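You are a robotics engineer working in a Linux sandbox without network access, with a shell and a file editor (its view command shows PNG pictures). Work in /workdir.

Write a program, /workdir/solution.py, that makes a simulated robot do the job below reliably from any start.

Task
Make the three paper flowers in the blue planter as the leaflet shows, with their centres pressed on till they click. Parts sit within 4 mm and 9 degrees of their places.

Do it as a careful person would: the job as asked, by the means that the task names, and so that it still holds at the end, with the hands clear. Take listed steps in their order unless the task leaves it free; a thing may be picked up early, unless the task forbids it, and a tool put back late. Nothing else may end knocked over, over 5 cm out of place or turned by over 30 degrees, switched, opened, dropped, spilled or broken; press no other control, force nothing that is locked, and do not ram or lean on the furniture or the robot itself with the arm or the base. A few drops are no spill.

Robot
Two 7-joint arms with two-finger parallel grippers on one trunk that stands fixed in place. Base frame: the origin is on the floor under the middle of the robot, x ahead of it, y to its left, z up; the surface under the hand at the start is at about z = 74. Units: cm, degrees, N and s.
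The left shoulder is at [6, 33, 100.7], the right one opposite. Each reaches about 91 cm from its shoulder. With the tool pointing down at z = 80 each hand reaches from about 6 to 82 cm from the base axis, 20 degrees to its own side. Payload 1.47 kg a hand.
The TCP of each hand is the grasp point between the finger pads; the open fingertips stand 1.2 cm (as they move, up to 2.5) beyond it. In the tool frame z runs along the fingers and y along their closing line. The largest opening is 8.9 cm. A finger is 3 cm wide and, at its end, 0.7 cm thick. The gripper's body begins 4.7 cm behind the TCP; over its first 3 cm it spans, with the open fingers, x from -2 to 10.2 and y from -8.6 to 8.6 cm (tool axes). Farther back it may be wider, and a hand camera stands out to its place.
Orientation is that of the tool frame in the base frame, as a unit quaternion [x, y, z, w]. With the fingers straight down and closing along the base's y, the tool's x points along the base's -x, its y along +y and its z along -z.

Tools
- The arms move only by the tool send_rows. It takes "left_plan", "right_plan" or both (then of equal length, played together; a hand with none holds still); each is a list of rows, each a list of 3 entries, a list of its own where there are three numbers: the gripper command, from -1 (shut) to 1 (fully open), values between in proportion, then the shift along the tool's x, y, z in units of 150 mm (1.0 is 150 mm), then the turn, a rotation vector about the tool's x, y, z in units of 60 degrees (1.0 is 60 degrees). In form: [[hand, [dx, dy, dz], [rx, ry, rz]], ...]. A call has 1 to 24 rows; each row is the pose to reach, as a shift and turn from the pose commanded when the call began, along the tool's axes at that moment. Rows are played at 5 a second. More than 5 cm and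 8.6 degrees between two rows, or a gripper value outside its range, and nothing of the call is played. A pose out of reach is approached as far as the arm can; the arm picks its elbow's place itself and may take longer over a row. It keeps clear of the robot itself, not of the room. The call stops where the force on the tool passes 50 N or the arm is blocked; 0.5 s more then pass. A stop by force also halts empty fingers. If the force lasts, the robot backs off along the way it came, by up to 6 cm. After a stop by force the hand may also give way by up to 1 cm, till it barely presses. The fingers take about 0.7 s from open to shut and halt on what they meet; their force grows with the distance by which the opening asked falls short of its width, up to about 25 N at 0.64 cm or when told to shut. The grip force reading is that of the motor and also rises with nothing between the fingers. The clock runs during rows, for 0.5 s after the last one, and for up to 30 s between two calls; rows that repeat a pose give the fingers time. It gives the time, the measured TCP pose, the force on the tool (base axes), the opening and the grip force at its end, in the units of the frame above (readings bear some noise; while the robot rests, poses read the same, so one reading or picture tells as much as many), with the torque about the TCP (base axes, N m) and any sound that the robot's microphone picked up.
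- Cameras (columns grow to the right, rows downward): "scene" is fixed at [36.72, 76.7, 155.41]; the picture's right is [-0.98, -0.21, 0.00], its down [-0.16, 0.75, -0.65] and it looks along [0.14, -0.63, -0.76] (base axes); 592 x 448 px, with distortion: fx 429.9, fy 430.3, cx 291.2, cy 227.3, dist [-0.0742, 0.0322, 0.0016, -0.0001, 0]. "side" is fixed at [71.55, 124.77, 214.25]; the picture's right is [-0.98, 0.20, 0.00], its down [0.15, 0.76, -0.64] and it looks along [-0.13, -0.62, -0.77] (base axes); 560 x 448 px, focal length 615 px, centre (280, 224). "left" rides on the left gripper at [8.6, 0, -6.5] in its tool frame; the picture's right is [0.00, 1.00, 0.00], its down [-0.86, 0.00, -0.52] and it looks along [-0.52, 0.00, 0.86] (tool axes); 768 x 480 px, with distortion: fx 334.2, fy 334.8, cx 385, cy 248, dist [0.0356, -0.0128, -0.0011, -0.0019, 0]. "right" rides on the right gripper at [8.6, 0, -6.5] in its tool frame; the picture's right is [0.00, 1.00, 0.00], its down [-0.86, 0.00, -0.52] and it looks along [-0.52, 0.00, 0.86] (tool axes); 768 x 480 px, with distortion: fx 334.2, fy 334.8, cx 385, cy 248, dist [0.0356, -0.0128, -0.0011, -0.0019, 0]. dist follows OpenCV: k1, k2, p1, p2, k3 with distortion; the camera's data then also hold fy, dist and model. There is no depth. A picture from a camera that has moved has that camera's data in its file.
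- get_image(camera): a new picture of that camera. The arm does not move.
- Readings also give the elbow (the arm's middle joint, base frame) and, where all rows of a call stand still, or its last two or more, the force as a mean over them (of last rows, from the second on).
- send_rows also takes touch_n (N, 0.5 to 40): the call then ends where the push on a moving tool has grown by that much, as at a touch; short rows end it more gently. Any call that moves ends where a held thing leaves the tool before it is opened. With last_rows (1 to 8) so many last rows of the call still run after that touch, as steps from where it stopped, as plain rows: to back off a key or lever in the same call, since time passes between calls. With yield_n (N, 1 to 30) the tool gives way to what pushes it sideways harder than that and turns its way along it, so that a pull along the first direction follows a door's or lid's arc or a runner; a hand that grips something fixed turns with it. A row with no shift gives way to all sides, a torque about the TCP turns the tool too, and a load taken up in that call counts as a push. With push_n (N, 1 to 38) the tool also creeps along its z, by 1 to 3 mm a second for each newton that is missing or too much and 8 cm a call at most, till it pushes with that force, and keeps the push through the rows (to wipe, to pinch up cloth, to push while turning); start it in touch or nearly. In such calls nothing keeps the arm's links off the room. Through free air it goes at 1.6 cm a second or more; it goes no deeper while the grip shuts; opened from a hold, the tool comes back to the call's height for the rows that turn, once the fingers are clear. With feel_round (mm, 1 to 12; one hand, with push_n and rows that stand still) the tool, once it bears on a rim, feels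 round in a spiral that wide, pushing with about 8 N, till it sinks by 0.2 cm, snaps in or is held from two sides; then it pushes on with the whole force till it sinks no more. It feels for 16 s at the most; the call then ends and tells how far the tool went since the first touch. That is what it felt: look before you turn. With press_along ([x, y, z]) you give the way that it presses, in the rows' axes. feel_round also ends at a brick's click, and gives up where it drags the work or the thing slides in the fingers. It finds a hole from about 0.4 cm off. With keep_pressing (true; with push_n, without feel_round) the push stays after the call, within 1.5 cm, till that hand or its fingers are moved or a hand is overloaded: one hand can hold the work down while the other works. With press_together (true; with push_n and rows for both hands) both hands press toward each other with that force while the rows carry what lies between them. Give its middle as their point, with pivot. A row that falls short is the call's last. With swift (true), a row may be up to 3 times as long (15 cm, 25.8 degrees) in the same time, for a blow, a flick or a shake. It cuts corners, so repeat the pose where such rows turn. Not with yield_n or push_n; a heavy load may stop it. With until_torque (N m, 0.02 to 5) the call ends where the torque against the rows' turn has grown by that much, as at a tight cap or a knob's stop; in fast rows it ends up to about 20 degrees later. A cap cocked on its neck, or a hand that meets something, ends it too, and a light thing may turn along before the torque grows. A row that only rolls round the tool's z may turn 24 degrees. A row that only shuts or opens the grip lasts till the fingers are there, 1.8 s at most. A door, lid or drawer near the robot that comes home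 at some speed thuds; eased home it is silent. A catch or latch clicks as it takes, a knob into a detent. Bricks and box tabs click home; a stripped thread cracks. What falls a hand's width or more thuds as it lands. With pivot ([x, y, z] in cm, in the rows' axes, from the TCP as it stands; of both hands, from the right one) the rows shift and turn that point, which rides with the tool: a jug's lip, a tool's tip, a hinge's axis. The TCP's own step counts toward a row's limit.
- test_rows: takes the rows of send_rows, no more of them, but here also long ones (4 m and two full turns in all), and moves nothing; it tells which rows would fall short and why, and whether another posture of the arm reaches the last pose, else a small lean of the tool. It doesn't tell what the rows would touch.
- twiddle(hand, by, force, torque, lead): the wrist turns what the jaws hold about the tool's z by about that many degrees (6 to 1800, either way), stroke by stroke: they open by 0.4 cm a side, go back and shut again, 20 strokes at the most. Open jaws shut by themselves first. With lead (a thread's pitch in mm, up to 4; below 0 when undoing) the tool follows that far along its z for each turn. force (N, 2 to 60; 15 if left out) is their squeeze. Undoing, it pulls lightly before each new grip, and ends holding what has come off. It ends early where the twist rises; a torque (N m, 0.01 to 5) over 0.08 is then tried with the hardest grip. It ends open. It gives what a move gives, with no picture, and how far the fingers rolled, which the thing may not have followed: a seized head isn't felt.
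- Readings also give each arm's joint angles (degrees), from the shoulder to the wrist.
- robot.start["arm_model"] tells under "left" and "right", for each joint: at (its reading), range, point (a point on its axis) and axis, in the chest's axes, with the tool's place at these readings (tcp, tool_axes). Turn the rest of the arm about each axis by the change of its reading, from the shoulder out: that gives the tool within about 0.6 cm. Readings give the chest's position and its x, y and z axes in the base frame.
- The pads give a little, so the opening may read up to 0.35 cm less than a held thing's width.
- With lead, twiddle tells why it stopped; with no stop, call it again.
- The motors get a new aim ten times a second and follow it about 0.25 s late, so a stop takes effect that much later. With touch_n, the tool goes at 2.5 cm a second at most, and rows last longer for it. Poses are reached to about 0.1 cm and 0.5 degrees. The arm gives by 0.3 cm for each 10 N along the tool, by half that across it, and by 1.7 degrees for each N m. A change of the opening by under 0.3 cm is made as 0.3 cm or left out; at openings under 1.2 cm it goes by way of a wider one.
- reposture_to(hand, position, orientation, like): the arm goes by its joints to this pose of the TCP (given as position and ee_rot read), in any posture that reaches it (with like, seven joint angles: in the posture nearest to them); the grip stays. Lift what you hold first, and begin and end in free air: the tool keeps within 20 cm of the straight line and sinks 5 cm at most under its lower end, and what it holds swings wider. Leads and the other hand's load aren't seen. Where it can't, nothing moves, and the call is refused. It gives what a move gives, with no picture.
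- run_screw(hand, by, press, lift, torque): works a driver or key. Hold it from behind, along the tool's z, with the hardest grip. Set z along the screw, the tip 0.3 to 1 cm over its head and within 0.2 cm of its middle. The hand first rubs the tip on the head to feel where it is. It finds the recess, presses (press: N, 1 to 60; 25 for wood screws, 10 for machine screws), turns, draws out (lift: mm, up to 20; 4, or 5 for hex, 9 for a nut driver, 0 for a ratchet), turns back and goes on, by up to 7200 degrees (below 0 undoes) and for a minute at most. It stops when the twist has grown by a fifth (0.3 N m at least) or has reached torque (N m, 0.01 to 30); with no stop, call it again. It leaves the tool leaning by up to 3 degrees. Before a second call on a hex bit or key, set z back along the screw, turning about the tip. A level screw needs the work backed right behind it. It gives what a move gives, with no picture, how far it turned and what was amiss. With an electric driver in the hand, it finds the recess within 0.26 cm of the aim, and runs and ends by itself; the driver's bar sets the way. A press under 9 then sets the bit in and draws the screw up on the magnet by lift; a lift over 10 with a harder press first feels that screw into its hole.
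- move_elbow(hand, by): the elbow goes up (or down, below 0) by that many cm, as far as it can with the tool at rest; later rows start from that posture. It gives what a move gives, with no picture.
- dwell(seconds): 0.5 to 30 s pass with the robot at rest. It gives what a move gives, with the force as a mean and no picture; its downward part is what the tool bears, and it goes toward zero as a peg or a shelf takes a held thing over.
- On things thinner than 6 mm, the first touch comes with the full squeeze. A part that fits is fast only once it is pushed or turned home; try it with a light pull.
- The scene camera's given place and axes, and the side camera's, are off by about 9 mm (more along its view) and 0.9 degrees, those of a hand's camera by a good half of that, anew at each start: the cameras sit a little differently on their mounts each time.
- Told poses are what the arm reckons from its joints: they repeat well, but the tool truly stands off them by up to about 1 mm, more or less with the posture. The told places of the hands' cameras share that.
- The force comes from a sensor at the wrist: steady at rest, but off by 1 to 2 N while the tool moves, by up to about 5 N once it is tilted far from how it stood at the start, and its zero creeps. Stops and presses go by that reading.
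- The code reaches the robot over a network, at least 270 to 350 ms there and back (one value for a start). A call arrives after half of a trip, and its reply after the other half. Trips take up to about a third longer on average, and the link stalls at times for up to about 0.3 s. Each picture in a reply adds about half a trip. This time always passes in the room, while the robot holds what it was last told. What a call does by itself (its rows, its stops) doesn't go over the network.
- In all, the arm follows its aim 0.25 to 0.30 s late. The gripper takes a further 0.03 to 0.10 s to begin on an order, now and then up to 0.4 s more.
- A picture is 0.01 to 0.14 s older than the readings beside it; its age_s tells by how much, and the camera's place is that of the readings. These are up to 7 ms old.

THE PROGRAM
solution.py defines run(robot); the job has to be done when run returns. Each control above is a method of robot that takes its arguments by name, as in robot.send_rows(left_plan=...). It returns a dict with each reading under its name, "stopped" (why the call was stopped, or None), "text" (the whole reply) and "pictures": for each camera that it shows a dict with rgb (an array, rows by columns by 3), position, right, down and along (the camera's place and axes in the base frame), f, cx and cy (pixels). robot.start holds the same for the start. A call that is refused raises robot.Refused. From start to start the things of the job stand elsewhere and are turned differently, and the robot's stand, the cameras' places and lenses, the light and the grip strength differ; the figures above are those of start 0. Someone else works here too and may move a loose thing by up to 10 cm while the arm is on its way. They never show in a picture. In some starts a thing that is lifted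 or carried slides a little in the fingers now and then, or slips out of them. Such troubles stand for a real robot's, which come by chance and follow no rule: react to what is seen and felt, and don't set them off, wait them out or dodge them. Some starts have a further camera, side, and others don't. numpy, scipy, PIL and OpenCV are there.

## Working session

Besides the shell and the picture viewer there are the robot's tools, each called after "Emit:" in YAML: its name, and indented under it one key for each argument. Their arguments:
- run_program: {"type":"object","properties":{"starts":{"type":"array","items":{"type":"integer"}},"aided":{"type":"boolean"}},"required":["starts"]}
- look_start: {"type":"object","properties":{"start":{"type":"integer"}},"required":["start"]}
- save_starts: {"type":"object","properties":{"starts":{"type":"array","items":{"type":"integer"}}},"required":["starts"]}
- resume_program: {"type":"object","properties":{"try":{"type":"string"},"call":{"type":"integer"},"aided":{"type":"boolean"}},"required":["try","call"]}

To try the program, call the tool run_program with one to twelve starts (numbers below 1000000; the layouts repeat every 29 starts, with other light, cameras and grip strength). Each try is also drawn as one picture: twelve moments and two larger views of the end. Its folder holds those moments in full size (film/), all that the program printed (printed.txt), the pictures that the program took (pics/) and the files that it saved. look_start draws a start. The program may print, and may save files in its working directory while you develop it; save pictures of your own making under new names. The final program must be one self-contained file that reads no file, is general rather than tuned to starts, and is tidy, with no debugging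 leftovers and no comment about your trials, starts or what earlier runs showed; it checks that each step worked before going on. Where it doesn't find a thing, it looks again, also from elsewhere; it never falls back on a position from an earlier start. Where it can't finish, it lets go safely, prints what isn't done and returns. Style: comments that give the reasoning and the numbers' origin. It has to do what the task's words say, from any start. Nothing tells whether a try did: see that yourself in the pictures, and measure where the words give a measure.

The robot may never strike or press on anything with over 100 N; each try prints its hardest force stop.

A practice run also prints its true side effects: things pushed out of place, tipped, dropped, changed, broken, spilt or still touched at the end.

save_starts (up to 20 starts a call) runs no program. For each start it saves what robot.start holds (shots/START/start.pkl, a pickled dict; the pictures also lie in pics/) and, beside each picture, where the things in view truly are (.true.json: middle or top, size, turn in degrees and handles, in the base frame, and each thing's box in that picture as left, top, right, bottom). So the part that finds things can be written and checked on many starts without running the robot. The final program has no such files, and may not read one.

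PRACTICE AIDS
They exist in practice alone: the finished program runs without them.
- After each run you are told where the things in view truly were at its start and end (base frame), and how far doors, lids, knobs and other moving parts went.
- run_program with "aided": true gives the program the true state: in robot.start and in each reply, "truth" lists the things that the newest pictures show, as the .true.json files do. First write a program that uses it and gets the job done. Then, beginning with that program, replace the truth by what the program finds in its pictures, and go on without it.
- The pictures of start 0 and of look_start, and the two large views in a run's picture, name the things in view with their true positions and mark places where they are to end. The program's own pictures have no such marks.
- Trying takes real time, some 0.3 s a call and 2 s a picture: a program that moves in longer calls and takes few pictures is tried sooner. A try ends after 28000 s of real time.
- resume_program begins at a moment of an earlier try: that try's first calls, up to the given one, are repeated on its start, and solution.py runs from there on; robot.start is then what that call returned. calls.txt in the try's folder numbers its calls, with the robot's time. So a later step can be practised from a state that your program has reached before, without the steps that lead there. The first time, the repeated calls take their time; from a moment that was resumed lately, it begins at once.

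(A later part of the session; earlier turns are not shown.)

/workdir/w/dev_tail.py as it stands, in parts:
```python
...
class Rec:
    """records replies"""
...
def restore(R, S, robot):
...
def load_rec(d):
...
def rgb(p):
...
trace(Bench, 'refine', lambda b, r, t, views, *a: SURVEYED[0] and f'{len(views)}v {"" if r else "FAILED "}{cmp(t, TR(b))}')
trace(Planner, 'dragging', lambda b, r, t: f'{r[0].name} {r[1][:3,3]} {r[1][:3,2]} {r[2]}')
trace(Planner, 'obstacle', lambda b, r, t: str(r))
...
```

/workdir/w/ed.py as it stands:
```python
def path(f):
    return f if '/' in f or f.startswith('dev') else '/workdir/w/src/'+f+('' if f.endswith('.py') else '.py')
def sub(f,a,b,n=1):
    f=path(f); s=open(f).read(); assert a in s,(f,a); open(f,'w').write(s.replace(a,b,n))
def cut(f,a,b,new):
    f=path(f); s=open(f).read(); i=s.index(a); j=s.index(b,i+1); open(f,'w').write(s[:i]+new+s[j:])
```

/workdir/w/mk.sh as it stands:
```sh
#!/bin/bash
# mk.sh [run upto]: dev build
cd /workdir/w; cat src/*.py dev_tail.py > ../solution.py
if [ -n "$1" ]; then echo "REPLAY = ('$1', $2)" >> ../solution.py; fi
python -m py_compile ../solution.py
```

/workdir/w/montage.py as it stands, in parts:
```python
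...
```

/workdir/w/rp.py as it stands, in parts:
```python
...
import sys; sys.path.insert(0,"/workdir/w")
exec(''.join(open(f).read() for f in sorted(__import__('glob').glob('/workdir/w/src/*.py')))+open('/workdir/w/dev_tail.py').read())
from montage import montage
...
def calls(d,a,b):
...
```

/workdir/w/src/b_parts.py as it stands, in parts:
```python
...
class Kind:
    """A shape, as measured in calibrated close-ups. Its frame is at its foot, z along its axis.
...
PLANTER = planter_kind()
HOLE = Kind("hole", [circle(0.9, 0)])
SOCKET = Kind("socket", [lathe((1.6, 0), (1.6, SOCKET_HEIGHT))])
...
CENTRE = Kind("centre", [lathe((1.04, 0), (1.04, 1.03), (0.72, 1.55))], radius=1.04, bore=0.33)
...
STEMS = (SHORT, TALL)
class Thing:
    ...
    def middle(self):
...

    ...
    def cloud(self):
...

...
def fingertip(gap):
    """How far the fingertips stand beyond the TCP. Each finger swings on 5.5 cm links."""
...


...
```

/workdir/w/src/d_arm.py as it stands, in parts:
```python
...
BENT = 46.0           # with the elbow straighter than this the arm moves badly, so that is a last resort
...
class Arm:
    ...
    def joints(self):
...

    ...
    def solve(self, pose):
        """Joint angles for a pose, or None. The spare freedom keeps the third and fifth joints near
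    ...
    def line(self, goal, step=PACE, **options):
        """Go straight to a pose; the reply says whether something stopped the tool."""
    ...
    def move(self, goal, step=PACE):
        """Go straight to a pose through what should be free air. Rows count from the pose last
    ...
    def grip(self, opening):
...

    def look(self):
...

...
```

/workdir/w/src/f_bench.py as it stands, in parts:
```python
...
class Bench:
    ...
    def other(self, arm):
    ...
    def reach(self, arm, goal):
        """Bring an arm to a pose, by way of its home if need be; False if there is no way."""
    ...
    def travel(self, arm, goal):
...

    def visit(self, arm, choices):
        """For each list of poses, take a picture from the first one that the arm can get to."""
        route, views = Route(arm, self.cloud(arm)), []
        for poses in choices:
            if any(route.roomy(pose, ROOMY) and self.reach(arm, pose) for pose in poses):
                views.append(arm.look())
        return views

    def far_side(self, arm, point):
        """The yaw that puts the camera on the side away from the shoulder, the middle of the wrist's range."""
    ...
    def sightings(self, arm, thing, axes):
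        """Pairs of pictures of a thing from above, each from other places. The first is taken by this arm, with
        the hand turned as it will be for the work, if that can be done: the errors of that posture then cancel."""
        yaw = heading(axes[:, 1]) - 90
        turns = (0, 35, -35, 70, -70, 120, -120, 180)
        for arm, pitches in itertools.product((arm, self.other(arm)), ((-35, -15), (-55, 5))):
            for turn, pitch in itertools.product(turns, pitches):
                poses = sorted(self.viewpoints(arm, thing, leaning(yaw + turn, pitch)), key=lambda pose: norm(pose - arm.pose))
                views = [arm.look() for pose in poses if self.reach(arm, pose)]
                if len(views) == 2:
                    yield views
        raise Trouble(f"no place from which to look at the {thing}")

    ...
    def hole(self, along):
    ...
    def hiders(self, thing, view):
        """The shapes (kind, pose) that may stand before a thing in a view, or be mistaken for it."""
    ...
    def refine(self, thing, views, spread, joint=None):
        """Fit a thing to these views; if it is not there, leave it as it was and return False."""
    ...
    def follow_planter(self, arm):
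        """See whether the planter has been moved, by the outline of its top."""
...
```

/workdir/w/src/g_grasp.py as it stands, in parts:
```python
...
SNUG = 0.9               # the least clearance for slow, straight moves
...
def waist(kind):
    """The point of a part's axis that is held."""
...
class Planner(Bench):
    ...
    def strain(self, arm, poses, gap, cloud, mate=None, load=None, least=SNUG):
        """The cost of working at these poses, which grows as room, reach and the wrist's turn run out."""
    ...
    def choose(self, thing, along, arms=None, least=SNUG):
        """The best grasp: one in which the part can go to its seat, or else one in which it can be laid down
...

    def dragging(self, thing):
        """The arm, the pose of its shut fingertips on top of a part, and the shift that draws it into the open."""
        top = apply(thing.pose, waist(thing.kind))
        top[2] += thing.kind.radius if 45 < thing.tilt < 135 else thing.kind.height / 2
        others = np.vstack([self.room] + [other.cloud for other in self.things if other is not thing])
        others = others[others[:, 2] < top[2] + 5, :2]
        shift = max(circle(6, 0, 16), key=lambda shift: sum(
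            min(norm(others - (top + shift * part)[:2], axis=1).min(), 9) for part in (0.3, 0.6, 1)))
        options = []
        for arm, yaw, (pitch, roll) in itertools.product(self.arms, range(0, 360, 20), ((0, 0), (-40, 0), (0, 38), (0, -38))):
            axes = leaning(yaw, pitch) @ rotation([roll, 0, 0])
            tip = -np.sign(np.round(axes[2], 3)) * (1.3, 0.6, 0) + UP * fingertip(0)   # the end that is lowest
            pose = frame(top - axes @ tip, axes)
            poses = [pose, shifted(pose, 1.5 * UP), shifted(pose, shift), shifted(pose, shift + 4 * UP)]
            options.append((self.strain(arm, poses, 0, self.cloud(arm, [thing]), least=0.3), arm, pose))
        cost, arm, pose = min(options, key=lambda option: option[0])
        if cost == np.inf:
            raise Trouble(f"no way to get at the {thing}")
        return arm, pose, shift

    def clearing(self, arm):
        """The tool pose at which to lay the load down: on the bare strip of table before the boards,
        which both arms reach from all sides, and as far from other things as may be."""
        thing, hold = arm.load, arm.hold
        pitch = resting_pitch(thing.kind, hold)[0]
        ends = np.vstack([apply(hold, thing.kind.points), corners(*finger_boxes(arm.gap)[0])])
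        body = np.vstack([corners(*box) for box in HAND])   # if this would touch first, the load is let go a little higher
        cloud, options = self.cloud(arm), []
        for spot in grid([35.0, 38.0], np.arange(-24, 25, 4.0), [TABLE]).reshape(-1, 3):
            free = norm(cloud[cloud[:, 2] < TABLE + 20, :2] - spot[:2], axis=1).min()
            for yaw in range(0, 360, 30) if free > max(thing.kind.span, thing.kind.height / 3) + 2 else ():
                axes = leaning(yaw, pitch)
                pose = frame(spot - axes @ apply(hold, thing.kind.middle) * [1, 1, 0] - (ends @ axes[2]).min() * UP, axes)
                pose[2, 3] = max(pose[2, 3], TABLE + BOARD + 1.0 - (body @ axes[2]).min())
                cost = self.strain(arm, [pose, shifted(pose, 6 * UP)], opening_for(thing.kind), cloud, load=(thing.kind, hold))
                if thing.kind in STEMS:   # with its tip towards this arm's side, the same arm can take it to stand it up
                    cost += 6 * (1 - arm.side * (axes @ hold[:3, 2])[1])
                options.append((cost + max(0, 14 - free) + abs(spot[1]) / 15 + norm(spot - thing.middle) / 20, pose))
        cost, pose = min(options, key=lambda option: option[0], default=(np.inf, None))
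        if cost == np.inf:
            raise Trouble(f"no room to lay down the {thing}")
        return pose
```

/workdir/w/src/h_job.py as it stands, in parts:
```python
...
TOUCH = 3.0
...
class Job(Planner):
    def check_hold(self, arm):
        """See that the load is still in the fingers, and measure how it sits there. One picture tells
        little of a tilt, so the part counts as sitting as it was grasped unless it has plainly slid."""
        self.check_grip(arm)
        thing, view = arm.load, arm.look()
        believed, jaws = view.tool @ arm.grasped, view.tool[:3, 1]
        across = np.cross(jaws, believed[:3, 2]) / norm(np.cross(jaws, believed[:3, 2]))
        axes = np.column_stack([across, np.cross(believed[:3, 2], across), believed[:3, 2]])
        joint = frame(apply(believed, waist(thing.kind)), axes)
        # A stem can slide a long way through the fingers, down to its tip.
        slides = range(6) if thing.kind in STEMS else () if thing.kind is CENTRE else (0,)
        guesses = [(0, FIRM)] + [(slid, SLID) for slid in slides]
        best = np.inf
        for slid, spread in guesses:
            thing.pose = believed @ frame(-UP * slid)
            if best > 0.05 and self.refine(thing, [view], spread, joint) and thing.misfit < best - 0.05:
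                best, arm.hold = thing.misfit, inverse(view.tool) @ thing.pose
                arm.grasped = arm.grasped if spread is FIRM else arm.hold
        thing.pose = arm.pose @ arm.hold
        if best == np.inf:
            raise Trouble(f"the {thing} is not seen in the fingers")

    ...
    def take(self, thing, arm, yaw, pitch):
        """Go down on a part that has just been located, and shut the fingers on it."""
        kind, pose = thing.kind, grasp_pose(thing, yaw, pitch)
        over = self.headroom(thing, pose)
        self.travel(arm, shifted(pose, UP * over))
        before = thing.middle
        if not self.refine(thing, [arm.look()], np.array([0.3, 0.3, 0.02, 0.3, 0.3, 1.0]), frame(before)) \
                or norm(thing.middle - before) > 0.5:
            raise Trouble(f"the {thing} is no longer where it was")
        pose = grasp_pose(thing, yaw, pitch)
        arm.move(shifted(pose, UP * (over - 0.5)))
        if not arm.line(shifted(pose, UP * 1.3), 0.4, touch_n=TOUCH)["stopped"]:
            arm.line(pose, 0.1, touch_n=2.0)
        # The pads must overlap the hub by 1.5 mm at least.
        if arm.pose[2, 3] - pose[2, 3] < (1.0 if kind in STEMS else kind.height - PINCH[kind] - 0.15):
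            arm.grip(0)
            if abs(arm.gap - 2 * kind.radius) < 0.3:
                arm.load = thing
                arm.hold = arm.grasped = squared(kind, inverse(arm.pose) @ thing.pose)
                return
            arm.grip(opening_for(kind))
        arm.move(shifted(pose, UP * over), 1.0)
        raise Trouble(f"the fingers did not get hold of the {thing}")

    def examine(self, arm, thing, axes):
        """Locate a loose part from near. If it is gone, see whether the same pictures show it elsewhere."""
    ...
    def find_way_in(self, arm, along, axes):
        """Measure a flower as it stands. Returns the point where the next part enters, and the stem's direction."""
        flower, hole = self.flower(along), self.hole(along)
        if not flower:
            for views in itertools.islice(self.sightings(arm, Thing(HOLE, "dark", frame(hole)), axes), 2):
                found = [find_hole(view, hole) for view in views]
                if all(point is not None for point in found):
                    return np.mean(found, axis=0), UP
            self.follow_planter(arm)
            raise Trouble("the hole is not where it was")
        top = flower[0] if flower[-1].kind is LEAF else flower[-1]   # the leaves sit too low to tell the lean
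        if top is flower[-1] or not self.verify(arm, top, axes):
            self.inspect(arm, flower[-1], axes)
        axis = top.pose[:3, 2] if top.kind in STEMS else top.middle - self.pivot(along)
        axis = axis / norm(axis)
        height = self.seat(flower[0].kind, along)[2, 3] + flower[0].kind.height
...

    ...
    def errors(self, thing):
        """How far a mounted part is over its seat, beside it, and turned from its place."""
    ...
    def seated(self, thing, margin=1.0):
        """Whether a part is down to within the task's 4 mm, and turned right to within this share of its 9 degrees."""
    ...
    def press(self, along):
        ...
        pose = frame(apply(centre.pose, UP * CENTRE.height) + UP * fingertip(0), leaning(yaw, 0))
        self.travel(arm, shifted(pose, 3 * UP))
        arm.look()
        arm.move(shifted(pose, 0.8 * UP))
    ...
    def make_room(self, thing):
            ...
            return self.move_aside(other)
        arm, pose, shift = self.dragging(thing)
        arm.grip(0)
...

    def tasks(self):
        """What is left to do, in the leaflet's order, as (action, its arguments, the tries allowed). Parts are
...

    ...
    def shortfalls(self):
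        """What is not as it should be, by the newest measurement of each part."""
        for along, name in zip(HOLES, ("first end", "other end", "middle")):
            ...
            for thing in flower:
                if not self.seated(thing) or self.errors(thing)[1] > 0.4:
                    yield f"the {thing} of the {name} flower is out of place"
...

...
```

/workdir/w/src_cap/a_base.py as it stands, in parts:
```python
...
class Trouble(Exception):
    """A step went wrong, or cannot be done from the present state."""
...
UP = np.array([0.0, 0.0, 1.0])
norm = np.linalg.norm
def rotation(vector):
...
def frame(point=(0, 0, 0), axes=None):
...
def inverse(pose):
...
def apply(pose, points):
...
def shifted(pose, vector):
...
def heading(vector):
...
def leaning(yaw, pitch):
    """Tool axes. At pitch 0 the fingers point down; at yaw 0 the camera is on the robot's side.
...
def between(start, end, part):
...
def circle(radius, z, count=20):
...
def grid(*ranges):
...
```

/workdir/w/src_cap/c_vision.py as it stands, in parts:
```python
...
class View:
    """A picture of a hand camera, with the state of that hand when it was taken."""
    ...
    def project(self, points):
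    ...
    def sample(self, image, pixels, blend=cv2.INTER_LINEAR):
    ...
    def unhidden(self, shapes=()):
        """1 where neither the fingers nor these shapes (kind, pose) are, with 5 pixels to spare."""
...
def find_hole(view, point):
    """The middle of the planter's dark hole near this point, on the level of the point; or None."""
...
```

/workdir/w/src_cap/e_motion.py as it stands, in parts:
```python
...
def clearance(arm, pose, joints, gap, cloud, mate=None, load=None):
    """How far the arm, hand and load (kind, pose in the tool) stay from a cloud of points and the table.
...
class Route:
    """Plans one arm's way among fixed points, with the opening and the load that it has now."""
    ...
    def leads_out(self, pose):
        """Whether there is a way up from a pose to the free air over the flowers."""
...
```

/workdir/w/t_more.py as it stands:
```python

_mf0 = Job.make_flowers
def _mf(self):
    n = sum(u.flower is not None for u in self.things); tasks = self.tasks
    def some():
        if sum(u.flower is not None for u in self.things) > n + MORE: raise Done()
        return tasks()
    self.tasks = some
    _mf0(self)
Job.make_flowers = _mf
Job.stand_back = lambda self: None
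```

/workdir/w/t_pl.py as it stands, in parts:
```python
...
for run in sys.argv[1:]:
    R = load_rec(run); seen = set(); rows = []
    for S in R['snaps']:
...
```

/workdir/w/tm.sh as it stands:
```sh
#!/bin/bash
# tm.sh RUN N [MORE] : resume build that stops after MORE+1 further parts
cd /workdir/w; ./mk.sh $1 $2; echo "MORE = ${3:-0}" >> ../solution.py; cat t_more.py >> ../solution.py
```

```bash
cd /workdir/w; sed -i 's/^    R = load_rec(run); seen/    R = load_rec(run); rp.ROBOT = Rec(None, 0, R["start"]); seen/' t_pl.py; python t_pl.py 049_start60 049_start61 049_start63 049_start64 049_start65 049_start69
```

```text
049_start60 173 still: [(31, 88, 94, np.float64(0.1), 23), (27, 84, 728, np.float64(0.2), 22), (26, 103, 722, np.float64(0.2), 23)] moved: [(194, 420, 97), (0, 0, 99), (79, 420, 106)]
049_start61 180 still: [(35, 330, 67, np.float64(0.1), 19), (35, 272, 73, np.float64(0.1), 18), (29, 214, 230, np.float64(0.1), 21)] moved: []
049_start63 174 still: [(38, 172, 567, np.float64(0.2), 21), (36, 118, 535, np.float64(0.2), 24), (22, 91, 537, np.float64(0.2), 25)] moved: []
049_start64 192 still: [(39, 181, 664, np.float64(0.1), 20), (38, 165, 670, np.float64(0.1), 20), (33, 248, 637, np.float64(0.1), 21)] moved: []
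049_start65 246 still: [(53, 159, 706, np.float64(0.2), 21), (51, 134, 712, np.float64(0.2), 21), (36, 99, 231, np.float64(0.2), 22)] moved: []
049_start69 191 still: [(35, 193, 187, np.float64(0.0), 23), (20, 143, 233, np.float64(0.0), 25), (16, 373, 770, np.float64(0.0), 27)] moved: []
```

```bash
cd /workdir/w; cat > t_pl2.py <<'EOF'
import sys; from rp import *
import rp
PTS = grid(np.linspace(-11.6, 11.6, 30), np.linspace(-2.3, 2.3, 7), [0.4, 4.4]).reshape(-1, 3)
ims=[]
for run,n in (('049_start65',706),('049_start61',67),('049_start69',187),('049_start60',106)):
    R = load_rec(run); rp.ROBOT = Rec(None, 0, R['start'])
    S=[S for S in R['snaps'] if S['what']=='refine' and any(v[0]==n for v in S['views'])][0]
    b,t,views=restore(R,S,rp.ROBOT); v=[v for v in views if v.n==n][0]
    P = apply(b.planter.pose, PTS); px=v.project(P); w = v.sample(v.bare, px[None], cv2.INTER_NEAREST)[0]
    im=v.rgb[...,::-1].copy()
    for p,k in zip(px,w): cv2.circle(im,(int(p[0]),int(p[1])),3 if k else 1,(0,0,255) if k else (0,0,0),-1)
    ims.append(cv2.resize(im,None,fx=0.7,fy=0.7))
cv2.imwrite('a.png',np.vstack([np.hstack(ims[:2]),np.hstack(ims[2:])]))
EOF
python t_pl2.py
```

```text
(no output)
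```

View /workdir/w/a.png

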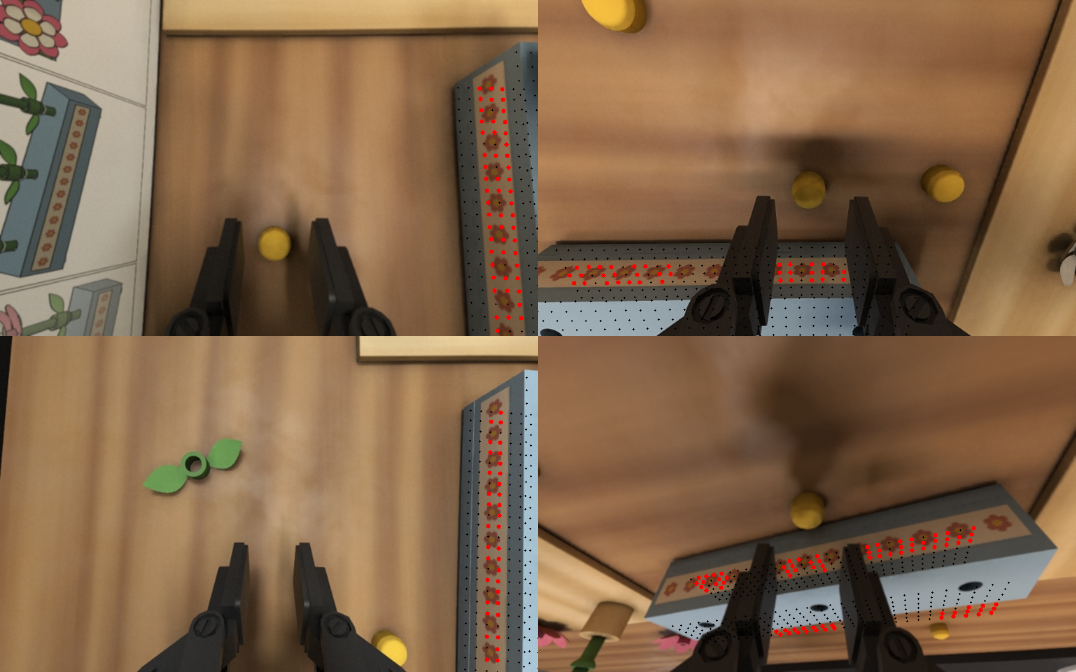

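```bash
cd /workdir/w; sed -i 's/^PTS = .*/PTS = grid(np.linspace(-11.5, 11.5, 24), np.linspace(-2.2, 2.2, 6), [4.7]).reshape(-1, 3)/' t_pl.py; python t_pl.py 049_start58 049_start59 049_start60 049_start61 049_start62 049_start63 049_start64 049_start65 049_start66 049_start67 049_start68 049_start69 | sed 's/np.float64//g'; grep -l "planter has been moved" ../runs/*/log.txt
```

```text
049_start58 228 still: [(2, 144, 221, (0.1), 27), (1, 144, 647, (0.1), 27), (1, 144, 645, (0.1), 28)] moved: []
049_start59 179 still: [(4, 144, 292, (0.2), 23), (1, 144, 575, (0.2), 27), (1, 144, 228, (0.2), 29)] moved: []
049_start60 173 still: [(3, 144, 448, (0.2), 23), (2, 144, 471, (0.2), 30), (2, 144, 363, (0.2), 29)] moved: [(67, 144, 97), (0, 0, 99), (23, 144, 106)]
049_start61 180 still: [(4, 144, 382, (0.1), 27), (4, 13, 138, (0.1), 32), (3, 129, 487, (0.1), 25)] moved: []
049_start62 228 still: [(3, 144, 340, (0.1), 22), (2, 144, 280, (0.1), 26), (1, 144, 362, (0.1), 27)] moved: []
049_start63 174 still: [(2, 144, 259, (0.2), 29), (2, 99, 143, (0.2), 26), (1, 144, 583, (0.2), 27)] moved: []
049_start64 192 still: [(2, 144, 307, (0.1), 22), (1, 144, 614, (0.1), 27), (1, 144, 305, (0.1), 22)] moved: []
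049_start65 246 still: [(2, 144, 690, (0.2), 27), (2, 144, 238, (0.2), 26), (2, 144, 205, (0.2), 25)] moved: []
049_start66 182 still: [(2, 144, 347, (0.0), 24), (2, 139, 264, (0.0), 27), (1, 144, 421, (0.0), 30)] moved: []
049_start67 185 still: [(6, 144, 319, (0.2), 22), (3, 144, 148, (0.2), 27), (2, 144, 349, (0.2), 28)] moved: []
049_start68 176 still: [(2, 144, 224, (0.1), 28), (0, 144, 718, (0.1), 31), (0, 144, 715, (0.1), 40)] moved: []
049_start69 191 still: [(3, 144, 361, (0.0), 24), (2, 144, 440, (0.0), 31), (2, 144, 247, (0.0), 28)] moved: []
../runs/028_start3/log.txt
../runs/029_start8/log.txt
../runs/049_start60/log.txt
```

```bash
cd /workdir/w; cat > e8.py <<'EOF'
from ed import *
sub('f_bench', '''    def visit(self, arm, choices):''', '''    def look(self, arm):
        """Take a picture for the work in hand. If it shows wood where the planter's top should be, nothing
        near the planter is safe to do. The beige band on its sides rules out a test of the whole box."""
        view = arm.look()
        top = apply(self.planter.pose, grid(np.arange(-11.5, 12), np.linspace(-2.2, 2.2, 6), [PLANTER.height])[:, :, 0])
        wood = view.bare * view.unhidden(self.hiders(self.planter, view))
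        if view.sample(wood, view.project(top), cv2.INTER_NEAREST).mean() > 0.07:
            self.follow_planter(arm)
            raise Trouble("the planter is not where it was")
        return view

    def visit(self, arm, choices):''')
sub('f_bench', 'views = [arm.look() for pose in poses if self.reach(arm, pose)]', 'views = [self.look(arm) for pose in poses if self.reach(arm, pose)]')
sub('h_job', 'thing, view = arm.load, arm.look()', 'thing, view = arm.load, self.look(arm)')
sub('h_job', 'self.refine(thing, [arm.look()], np.array', 'self.refine(thing, [self.look(arm)], np.array')
sub('h_job', '''        self.travel(arm, shifted(pose, 3 * UP))
        arm.look()''', '''        self.travel(arm, shifted(pose, 3 * UP))
        self.look(arm)''')
sub('h_job', '''                if not self.seated(thing) or self.errors(thing)[1] > 0.4:''', '''                if not self.seated(thing) or thing.kind not in STEMS and self.errors(thing)[1] > 0.4:''')
sub('h_job', '''        """What is not as it should be, by the newest measurement of each part."""''', '''        """What is not as it should be, by the newest measurement of each part. A stem's lean shows in the parts on it."""''')
EOF
python e8.py; python - <<'EOF'
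from rp import *
calls('049_start60',150,166); calls('049_start60',189,194)
EOF
```

```text
150 send_rows left 2 {} [31.94, 34.91, 102.04] J [0, -44, -3, 145, -2, 79, -2] F [0.7, 0.0, 0.5] gap 3.19  
151 reposture_to left 0 {'like': [33.1, 18.7, -2.4, 123.1, -66.7, 17.8, 92.0]} [55.65, 3.96, 84.24] J [34, 19, -3, 123, -67, 18, 93] F [0.2, 0.2, 0.1] gap 3.19  
152 get_image 185_left.png
153 send_rows left 10 {} [66.14, 10.5, 81.94] J [22, 31, -4, 110, -60, 10, 77] F [0.1, 0.0, 0.2] gap 3.19  
154 get_image 187_left.png
155 reposture_to left 0 {'like': [6.3, 8.6, 1.0, 130.0, 59.2, 19.0, -82.7]} [60.24, 25.16, 88.71] J [5, 9, 3, 130, 58, 18, -82] F [0.6, -0.1, -0.3] gap 3.19  
156 send_rows left 3 {} [60.23, 25.08, 85.58] J [3, 13, 5, 129, 68, 16, -92] F [0.4, -0.1, 0.1] gap 3.19  
157 get_image 191_left.png
158 send_rows left 10 {} [47.82, 23.34, 84.99] J [6, -5, 10, 151, 87, 12, -104] F [0.5, -0.3, 0.0] gap 3.19  
159 get_image 193_left.png
160 reposture_to left 0 {'like': [19.0, 11.4, 0.3, 127.5, 9.7, 27.1, -25.6]} [55.43, 14.73, 85.66] J [20, 11, -1, 128, 10, 27, -26] F [0.2, -0.2, 0.2] gap 3.19  
161 get_image 195_left.png
162 send_rows left 10 {} [60.08, 26.29, 86.52] J [9, 14, -4, 121, 16, 33, -44] F [0.3, -0.2, 0.1] gap 3.19  
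163 get_image 197_left.png
164 reposture_to left 0 {'like': [20.2, 23.9, 0.1, 82.4, 3.4, 77.4, -137.9]} [59.62, 11.53, 98.13] J [19, 24, 2, 82, 2, 78, -137] F [0.4, -0.1, 0.0] gap 3.19  
165 get_image 199_left.png
166 reposture_to left 0 {'like': [-13.5, 54.7, 2.0, 51.2, 43.3, 106.7, -124.0]} [65.62, 27.8, 93.74] J [-14, 55, 2, 51, 43, 107, -124] F [0.6, -1.1, -0.1] gap 3.19  
189 get_image 225_left.png
190 reposture_to left 0 {'like': [18.3, -4.8, -2.2, 150.8, 86.4, 11.6, -103.6]} [47.88, 23.42, 85.04] J [17, -5, -1, 151, 87, 12, -104] F [0.4, -0.2, 0.3] gap 3.19  
191 get_image 228_left.png
192 send_rows left 10 {} [60.2, 25.29, 85.62] J [13, 13, -5, 129, 70, 18, -92] F [0.6, -0.1, 0.3] gap 3.19  
193 get_image 230_left.png
194 send_rows left 2 {} [60.18, 25.29, 85.65] J [13, 13, -5, 129, 70, 18, -93] F [0.6, -0.3, 0.2] gap 2.88  
```

```bash
cd /workdir/w; cat > t_h.py <<'EOF'
from rp import *
import rp
R = load_rec('049_start60'); rp.ROBOT = Rec(None, 0, R['start'])
S=[S for S in R['snaps'] if S['what']=='add' and S['n']==154][0]
b,_,_=restore(R,S,rp.ROBOT); arm=b.arms[1]; ims=[]
for n in (157,159,161,163,191,193):
    v=View(rgb(R['log'][n-1][2]['pictures']['left']),arm); v.gap=3.19
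    h=b.hole(-8.8); p=v.project(h).astype(int); print(n,find_hole(v,h),p)
    im=np.pad(v.rgb*(0.5+0.5*v.unhidden()[...,None]),((60,60),(60,60),(0,0)))[p[1]:p[1]+120,p[0]:p[0]+120,::-1].astype(np.uint8); ims.append(cv2.resize(im,None,fx=1.5,fy=1.5))
cv2.imwrite('a.png',np.hstack(ims))
EOF
python t_h.py
```

```text
157 None [498 317]
159 [57.88 20.03 78.7 ] [320 133]
161 None [270 314]
163 [57.87 20.04 78.7 ] [518 247]
191 [57.88 20.02 78.7 ] [318 135]
193 [57.88 20.02 78.7 ] [501 315]
```

View /workdir/w/a.png

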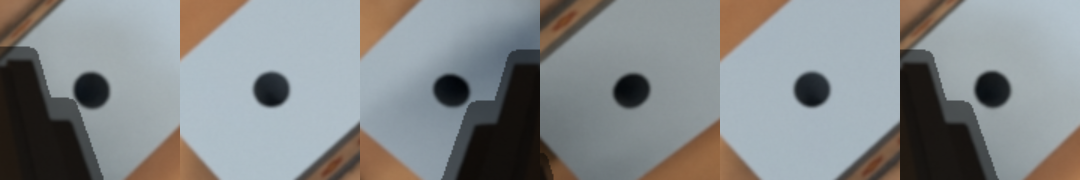

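```bash
cd /workdir/w; cat > e8.py <<'EOF'
from ed import *
sub('b_parts', 'HOLE = Kind("hole", [circle(0.9, 0)])', 'HOLE = Kind("hole", [circle(1.4, 0)])   # with the rim that has to show round it')
cut('h_job', '''            for views in itertools.islice(self.sightings(arm, Thing(HOLE''', '''            self.follow_planter(arm)''', '''            for views in itertools.islice(self.sightings(arm, Thing(HOLE, "dark", frame(hole)), axes), 2):
                found = [point for view in views if (point := find_hole(view, hole)) is not None]
                if found:
                    return np.mean(found, axis=0), UP
''')
EOF
python e8.py; cat > t_d.py <<'EOF'
from rp import *
import rp
R = load_rec('049_start60'); rp.ROBOT = Rec(None, 0, R['start'])
print([S['n'] for S in R['snaps'] if S['what']=='add'])
for S in ([S for S in R['snaps'] if S['what']=='add' and S['n']==154][0], [S for S in R['snaps'] if S['what']=='add'][-1]):
    b,_,_=restore(R,S,rp.ROBOT); t=[t for t in b.things if t.kind is CENTRE and t.flower is None and abs(t.middle[0]-63)<1][0]
    print(S['n'], apply(inverse(b.planter.pose), t.middle))
    top = apply(t.pose, waist(t.kind)); top[2] += t.kind.height/2
    out=[]
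    for arm, yaw, (pitch, roll) in itertools.product(b.arms, range(0, 360, 10), ((0, 0), (-40, 0), (-25,0),(25,0), (0, 38), (0, -38),(0,25),(0,-25),(-25,25),(-25,-25))):
        axes = leaning(yaw, pitch) @ rotation([roll, 0, 0])
        tip = -np.sign(np.round(axes[2], 3)) * (1.3, 0.6, 0) + UP * fingertip(0)
        pose = frame(top - axes @ tip, axes); j=arm.solve(pose)
        if j is not None: out.append((round(float(clearance(arm,pose,j,0,b.cloud(arm,[t]))),2),arm.name,yaw,pitch,roll,int(j[3])))
    print(sorted(out)[::-1][:10])
EOF
python t_d.py
```

```text
[69, 94, 112, 149, 154, 189, 223, 266, 300, 337, 375, 401, 448, 483, 528, 562, 602, 637, 672, 708, 743, 748, 752, 756, 760, 764, 768]
154 [1.04 4.29 0.87]
[(0.48, 'left', 140, -25, -25, 98), (0.44, 'right', 240, -25, 25, 59), (0.41, 'right', 250, -25, 25, 42), (0.41, 'right', 220, -25, 25, 77), (0.41, 'left', 220, -25, 25, 64), (0.38, 'right', 230, -25, 25, 69), (0.38, 'left', 230, -25, 25, 51), (0.37, 'left', 150, -25, -25, 104), (0.34, 'right', 210, -25, 25, 83), (0.34, 'left', 210, -25, 25, 74)]
768 [0.96 4.29 0.82]
[(0.3, 'left', 140, 0, -38, 60), (0.21, 'left', 150, 0, -38, 72), (0.2, 'left', 90, -25, -25, 55), (0.19, 'left', 270, 0, 25, 32), (0.19, 'left', 90, 0, -25, 31), (0.15, 'left', 280, 0, 25, 43), (0.15, 'left', 100, 0, -25, 43), (0.1, 'left', 130, 0, -25, 67), (0.09, 'left', 100, -25, -25, 67), (0.02, 'left', 290, 0, 25, 51)]
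```

```bash
cd /workdir/w; cat > e8.py <<'EOF'
from ed import *
cut('g_grasp', '    def dragging(self, thing):', '    def clearing(self', '''    def dragging(self, thing):
        """The arm, and its shut fingertips' way for drawing a part into the open: over the end of the stroke,
        just over the part, on the part, and at the end of the stroke. The hand may lean to any side for it."""
        top = apply(thing.pose, waist(thing.kind))
        top[2] += thing.kind.radius if 45 < thing.tilt < 135 else thing.kind.height / 2
        others = np.vstack([self.room] + [other.cloud for other in self.things if other is not thing])
        others = others[others[:, 2] < top[2] + 5, :2]
        strokes = sorted(circle(4.5, 0, 12), key=lambda stroke: -sum(
            min(norm(others - (top + stroke * part)[:2], axis=1).min(), 9) for part in (0.3, 0.6, 1)))[:3]
        options = []
        for arm in self.arms:
            cloud = self.cloud(arm, [thing])
            for yaw, pitch, roll in itertools.product(range(0, 360, 15), (0, -20, -40, 20), (0, 25, -25, 42, -42)):
                axes = leaning(yaw, pitch) @ rotation([roll, 0, 0])
                tip = -np.sign(np.round(axes[2], 3)) * (1.3, 0.6, 0) + UP * fingertip(0)   # the end that is lowest
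                pose = frame(top + strokes[0] / 25 - axes @ tip, axes)
                if (joints := arm.solve(pose)) is not None:
                    options.append((clearance(arm, pose, joints, 0, cloud) - max(0, BENT - joints[3]) / 30, arm, pose))
        for (room, arm, pose), stroke in itertools.product(sorted(options, key=lambda option: -option[0])[:25], strokes):
            way = [shifted(pose, shift) for shift in (stroke + 2 * UP, 0.7 * UP, 0, stroke)]
            cloud = self.cloud(arm, [thing])
            if self.strain(arm, way + [between(*way[:2], 0.5)], 0, cloud, least=np.clip(0.7 * room, 0.15, SNUG)) < np.inf \\
                    and Route(arm, cloud).leads_out(way[0]):
                return arm, way
        raise Trouble(f"no way to get at the {thing}")

''')
cut('h_job', '''        arm, pose, shift = self.dragging(thing)''', '''    def tasks(self):''', '''        arm, (clear, over, start, end) = self.dragging(thing)
        arm.grip(0)
        self.travel(arm, clear)
        self.look(arm)
        if not arm.line(over, 0.3, touch_n=TOUCH)["stopped"] \\
                and arm.line(shifted(start, -0.6 * UP), 0.1, touch_n=2.0)["stopped"]:
            arm.move(shifted(arm.pose, -0.08 * UP))   # some 3 N more, by the arm's give
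            arm.line(shifted(arm.pose, (end - start)[:3, 3]), 0.3, touch_n=10)
            thing.pose = shifted(thing.pose, (arm.pose - start)[:3, 3] * [1, 1, 0])
        arm.move(shifted(arm.pose, 0.7 * UP), 0.3)
        arm.move(clear, 0.5)
        self.examine(arm, thing, leaning(self.far_side(arm, thing.middle), 0))

''')
sub('dev_tail.py', "f'{r[0].name} {r[1][:3,3]} {r[1][:3,2]} {r[2]}'", "f'{r[0].name} {r[1][2][:3,3]} {r[1][2][:3,2]} {(r[1][3]-r[1][2])[:3,3]}'")
EOF
python e8.py; cat > t_d.py <<'EOF'
from rp import *
import rp, io, contextlib, sys
R = load_rec(sys.argv[1]); rp.ROBOT = Rec(None, 0, R['start'])
S=[S for S in R['snaps'] if S['what']=='add' and sum(t['flower'] is not None for t in S['things'])==int(sys.argv[2])][0]
b,_,_=restore(R,S,rp.ROBOT); t=[t for t in b.things if t.kind is CENTRE and t.flower is None][0]
b.things=[u for u in b.things if u is t or u.kind is not CENTRE or u.flower is not None]
for a in b.arms: a.readings[a.name+'_finger_gap']=0
print(b.planter.pose[:2,3].round(0), round(heading(b.planter.pose[:,0])))
t0=time.time()
for side in (1,-1):
  for d in (1.1,1.8,3,4.5):
    s=''
    for along in (-11,-8,-4,0,4,8,11):
        t.pose=frame(apply(b.planter.pose,(along,side*(2.7+d),0)))
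        with contextlib.redirect_stdout(io.StringIO()):
            if b.choose(t,None): s+='g'
            else:
                try: b.dragging(t); s+='d'
                except Trouble: s+='X'
    print(side,d,s,flush=True)
print(time.time()-t0)
EOF
(python t_d.py 049_start60 12 > d1.txt 2>&1 &  python t_d.py 049_start68 12 > d2.txt 2>&1; wait); paste d1.txt d2.txt
```

```text
[59. 11.] -84	[50.  7.] 81
1 1.1 gXXXXXd	1 1.1 ddddddd
1 1.8 ddddXXd	1 1.8 gdddddd
1 3 gdgXXdd	1 3 ggggggg
1 4.5 ggggggg	1 4.5 ggggggg
-1 1.1 ddddddd	-1 1.1 ddddddd
-1 1.8 gdddddg	-1 1.8 ddddddd
-1 3 ggggggg	-1 3 ggggggg
-1 4.5 ggggggg	-1 4.5 ggggggg
194.3740749359131	225.76980686187744
```

```bash
cd /workdir/w; ./tm.sh 049_start60 743
```

```text
(no output)
```

Emit:
resume_program:
  try: "049_start60"
  call: 743
  aided: true

```text
start 60: the program ran to its end; ended at 1612 s after 29 calls; force stops 1, the hardest at 50 N; side effects: none; picture: runs/050_start60/film.png
truly, at the start (base frame, cm): flower planter middle [55.8, 11.6, 76.3], turned -86.0 degrees; short stem middle [54.9, 33.5, 81.6], turned 90.0 degrees; leaf pair middle [62.8, -25.5, 75.5], turned -54.0 degrees; large petal ring middle [42.7, 34.2, 74.7], turned 140.0 degrees; small petal ring middle [70.4, -10.3, 75.4], turned 161.0 degrees; tall stem middle [76.1, 33.5, 83.6], turned 90.0 degrees; leaf pair middle [68.1, -35.4, 74.7], turned -121.0 degrees; large petal ring middle [76.1, 44.5, 75.5], turned 90.0 degrees; small petal ring middle [57.0, -10.2, 75.4], turned -129.0 degrees; short stem middle [65.5, 33.5, 81.6], turned 90.0 degrees; leaf pair middle [77.9, -28.0, 75.2], turned -77.0 degrees; large petal ring middle [52.5, 46.8, 75.6], turned 137.0 degrees; small petal ring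 middle [78.9, -14.4, 75.4], turned -129.0 degrees; flower centre middle [62.5, -2.0, 75.2], turned 35.0 degrees; flower centre middle [63.6, 10.7, 74.8], turned -32.0 degrees; flower centre middle [70.6, 25.1, 74.8], turned -130.0 degrees
truly, at the end (base frame, cm): flower planter middle [58.8, 11.1, 76.3], turned -84.0 degrees; short stem middle [57.9, 19.9, 82.0], turned 23.0 degrees; leaf pair middle [57.9, 19.9, 81.2], turned -50.0 degrees; large petal ring middle [57.9, 19.9, 86.4], turned 51.0 degrees; small petal ring middle [57.9, 19.8, 87.5], turned -85.0 degrees; tall stem middle [58.8, 11.1, 84.0], turned 52.0 degrees; leaf pair middle [59.7, 2.4, 81.2], turned -48.0 degrees; large petal ring middle [58.8, 11.1, 90.4], turned 51.0 degrees; small petal ring middle [58.8, 11.1, 91.5], turned -145.0 degrees; short stem middle [59.7, 2.4, 82.0], turned 48.0 degrees; leaf pair middle [58.7, 11.2, 81.2], turned 132.0 degrees; large petal ring middle [59.7, 2.4, 86.4], turned 54.0 degrees; small petal ring middle [59.7, 2.4, 87.5], turned -24.0 degrees; flower centre middle [57.9, 19.9, 89.0], turned -10.0 degrees; flower centre middle [63.1, 10.6, 74.8], turned -31.0 degrees; flower centre middle [59.7, 2.4, 89.0], turned -159.0 degrees
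Trying again: no way to get at the yellow centre.
Trying again: no way to get at the yellow centre.
Trying again: no way to get at the yellow centre.
Trying again: no way to get at the yellow centre.
Trying again: no way to get at the yellow centre.
Trying again: no way to get at the yellow centre.
Trying again: no way to get at the yellow centre.
cut short
calls 772 cpu 55
```

```bash
cd /workdir/w; cat > t_d2.py <<'EOF'
from rp import *
import rp
R = load_rec('049_start60'); rp.ROBOT = Rec(None, 0, R['start'])
S=[S for S in R['snaps'] if S['what']=='add'][-1]
b,_,_=restore(R,S,rp.ROBOT); t=[t for t in b.things if t.kind is CENTRE and t.flower is None][0]
top = apply(t.pose, waist(t.kind)); top[2] += t.kind.height/2
out=[]; C={a:b.cloud(a,[t]) for a in b.arms}
for arm, yaw, pitch, roll in itertools.product(b.arms, range(0, 360, 10), (15,0,-15,-30,-45,-55), (0,20,-20,35,-35,48,-48)):
    axes = leaning(yaw, pitch) @ rotation([roll, 0, 0])
    tip = -np.sign(np.round(axes[2], 3)) * (1.3, 0.6, 0) + UP * fingertip(0)
    pose = frame(top +[0.2,0,0]- axes @ tip, axes); j=arm.solve(pose)
    if j is not None: out.append((round(float(clearance(arm,pose,j,0,C[arm])),2),arm.name,yaw,pitch,roll,int(j[3]),pose,arm))
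out.sort(key=lambda o:-o[0])
for o in out[:14]:
    pose,arm=o[-2:]; s=[]
    for sh in ((0,0,0.7),(1.5,0,0),(3,0,0),(4.5,0,0),(3,0,2),(3,3,0),(3,-3,0)):
        p=shifted(pose,sh); j=arm.solve(p); s.append(None if j is None else round(float(clearance(arm,p,j,0,C[arm])),1))
    print(o[:6],pose[:3,2],s)
EOF
python t_d2.py
```

```text
(0.7, 'left', 130, -15, -35, 69) [-0.3  -0.53 -0.79] [0.8, 1.0, -0.4, -1.9, -0.5, -0.2, -0.4]
(0.55, 'left', 140, -15, -48, 63) [-0.35 -0.68 -0.65] [0.9, 0.1, -1.3, None, -1.1, 0.1, -1.9]
(0.52, 'left', 130, -30, -48, 62) [-0.35 -0.73 -0.58] [0.9, 0.3, -1.0, None, -0.5, 0.5, -1.8]
(0.5, 'left', 150, 0, -48, 63) [-0.37 -0.64 -0.67] [0.4, 0.2, -1.2, None, -1.2, 0.0, -1.8]
(0.48, 'left', 150, -15, -48, 77) [-0.22 -0.73 -0.65] [0.7, 0.6, 0.6, 0.2, 1.3, 0.6, 0.6]
(0.44, 'left', 120, -45, -48, 54) [-0.41 -0.78 -0.47] [0.7, -0.7, None, None, None, None, None]
(0.43, 'left', 110, -30, -35, 59) [-0.4  -0.58 -0.71] [0.4, -1.0, -2.5, None, -2.5, -1.5, None]
(0.37, 'left', 140, 0, -35, 63) [-0.37 -0.44 -0.82] [0.4, -0.1, -1.5, None, -1.5, -1.4, -1.5]
(0.35, 'left', 120, -15, -35, 57) [-0.39 -0.47 -0.79] [0.3, -1.1, None, None, None, -2.6, None]
(0.35, 'left', 300, 15, 35, 57) [-0.39 -0.47 -0.79] [0.3, -1.1, None, None, None, -2.6, None]
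(0.32, 'left', 160, 0, -48, 77) [-0.25 -0.7  -0.67] [0.0, 0.6, 0.6, 0.1, 1.0, 0.6, 0.6]
(0.23, 'left', 90, -30, -20, 68) [-0.34 -0.47 -0.81] [0.3, 0.9, -0.6, -2.1, -0.5, -0.4, -0.6]
(0.21, 'left', 150, 0, -35, 74) [-0.29 -0.5  -0.82] [0.0, 1.5, 0.6, -0.9, 0.6, 0.8, 0.6]
(0.18, 'left', 80, -30, -20, 56) [-0.42 -0.4  -0.81] [0.1, -1.0, None, None, None, -2.5, None]
```

```bash
cd /workdir/w; cat > e8.py <<'EOF'
from ed import *
cut('g_grasp', '    def dragging(self, thing):', '    def clearing(self', '''    def dragging(self, thing):
        """The arm, and its shut fingertips' way for drawing a part into the open: clear of it, just over it,
        on it, and at the end of the stroke. The hand may lean to any side, so as to reach in under the flowers."""
        top = apply(thing.pose, waist(thing.kind))
        top[2] += thing.kind.radius if 45 < thing.tilt < 135 else thing.kind.height / 2
        others = np.vstack([self.room] + [other.cloud for other in self.things if other is not thing])
        others = others[others[:, 2] < top[2] + 5, :2]
        outwards = sorted(circle(1, 0, 12), key=lambda way: -sum(
            min(norm(others - (top + way * far)[:2], axis=1).min(), 9) for far in (1.5, 3, 4.5)))[:3]
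        clouds, options = {arm: self.cloud(arm, [thing]) for arm in self.arms}, []
        for arm, yaw, pitch, roll in itertools.product(self.arms, range(0, 360, 10), (15, 0, -15, -35), (0, 33, -33, 48, -48)):
            axes = leaning(yaw, pitch) @ rotation([roll, 0, 0])
            tip = -np.sign(np.round(axes[2], 3)) * (1.3, 0.6, 0) + UP * fingertip(0)   # the end that is lowest
            pose = frame(top + 0.2 * outwards[0] - axes @ tip, axes)
            if (joints := arm.solve(pose)) is not None:
                options.append((clearance(arm, pose, joints, 0, clouds[arm]) - max(0, BENT - joints[3]) / 30, arm, pose))
        options = sorted(options, key=lambda option: -option[0])[:20]
        for far, (room, arm, pose), way in itertools.product((4.0, 2.0), options, outwards):
            shifts = (far / 2 * way + 2 * UP, 0.7 * UP, 0, far * way)
            poses = [shifted(pose, shift) for shift in shifts]
            if self.strain(arm, poses, 0, clouds[arm], least=np.clip(0.7 * room, 0.25, SNUG)) < np.inf \\
                    and Route(arm, clouds[arm]).leads_out(poses[0]):
                return arm, poses
        raise Trouble(f"no way to get at the {thing}")

''')
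EOF
python e8.py; (python t_d.py 049_start60 12 > d1.txt 2>&1 &  python t_d.py 049_start69 12 > d2.txt 2>&1; wait); paste d1.txt d2.txt
```

```text
[59. 11.] -84	[60. -7.] 85
1 1.1 gdddddd	1 1.1 ddddddd
1 1.8 ddddddd	1 1.8 gddgddg
1 3 gdgdddd	1 3 ggggggg
1 4.5 ggggggg	1 4.5 ggggggg
-1 1.1 ddddddd	-1 1.1 ddXXddd
-1 1.8 gdddddg	-1 1.8 ddddddd
-1 3 ggggggg	-1 3 gdddddd
-1 4.5 ggggggg	-1 4.5 ggggggg
216.92917013168335	207.7728464603424
```

```bash
cd /workdir/w; ./tm.sh 049_start60 743
```

```text
(no output)
```

Emit:
resume_program:
  try: "049_start60"
  call: 743
  aided: true

```text
start 60: the program ran to its end; ended at 1707 s after 89 calls; force stops 0; side effects: none; picture: runs/051_start60/film.png
truly, at the start (base frame, cm): flower planter middle [55.8, 11.6, 76.3], turned -86.0 degrees; short stem middle [54.9, 33.5, 81.6], turned 90.0 degrees; leaf pair middle [62.8, -25.5, 75.5], turned -54.0 degrees; large petal ring middle [42.7, 34.2, 74.7], turned 140.0 degrees; small petal ring middle [70.4, -10.3, 75.4], turned 161.0 degrees; tall stem middle [76.1, 33.5, 83.6], turned 90.0 degrees; leaf pair middle [68.1, -35.4, 74.7], turned -121.0 degrees; large petal ring middle [76.1, 44.5, 75.5], turned 90.0 degrees; small petal ring middle [57.0, -10.2, 75.4], turned -129.0 degrees; short stem middle [65.5, 33.5, 81.6], turned 90.0 degrees; leaf pair middle [77.9, -28.0, 75.2], turned -77.0 degrees; large petal ring middle [52.5, 46.8, 75.6], turned 137.0 degrees; small petal ring middle [78.9, -14.4, 75.4], turned -129.0 degrees; flower centre middle [62.5, -2.0, 75.2], turned 35.0 degrees; flower centre middle [63.6, 10.7, 74.8], turned -32.0 degrees; flower centre middle [70.6, 25.1, 74.8], turned -130.0 degrees
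truly, at the end (base frame, cm): flower planter middle [58.8, 11.1, 76.3], turned -84.0 degrees; short stem middle [57.9, 19.9, 82.0], turned 23.0 degrees; leaf pair middle [57.9, 19.9, 81.2], turned -50.0 degrees; large petal ring middle [57.9, 19.9, 86.4], turned 51.0 degrees; small petal ring middle [57.9, 19.8, 87.5], turned -85.0 degrees; tall stem middle [58.8, 11.1, 84.0], turned 52.0 degrees; leaf pair middle [59.7, 2.4, 81.2], turned -48.0 degrees; large petal ring middle [58.8, 11.1, 90.4], turned 51.0 degrees; small petal ring middle [58.8, 11.1, 91.5], turned -144.0 degrees; short stem middle [59.7, 2.4, 82.0], turned 48.0 degrees; leaf pair middle [58.7, 11.2, 81.2], turned 132.0 degrees; large petal ring middle [59.7, 2.4, 86.4], turned 54.0 degrees; small petal ring middle [59.7, 2.4, 87.5], turned -24.0 degrees; flower centre middle [57.9, 19.9, 89.0], turned -10.0 degrees; flower centre middle [58.8, 11.2, 93.0], turned 166.0 degrees; flower centre middle [59.7, 2.4, 89.0], turned -159.0 degrees
cut short
calls 831 cpu 24
```

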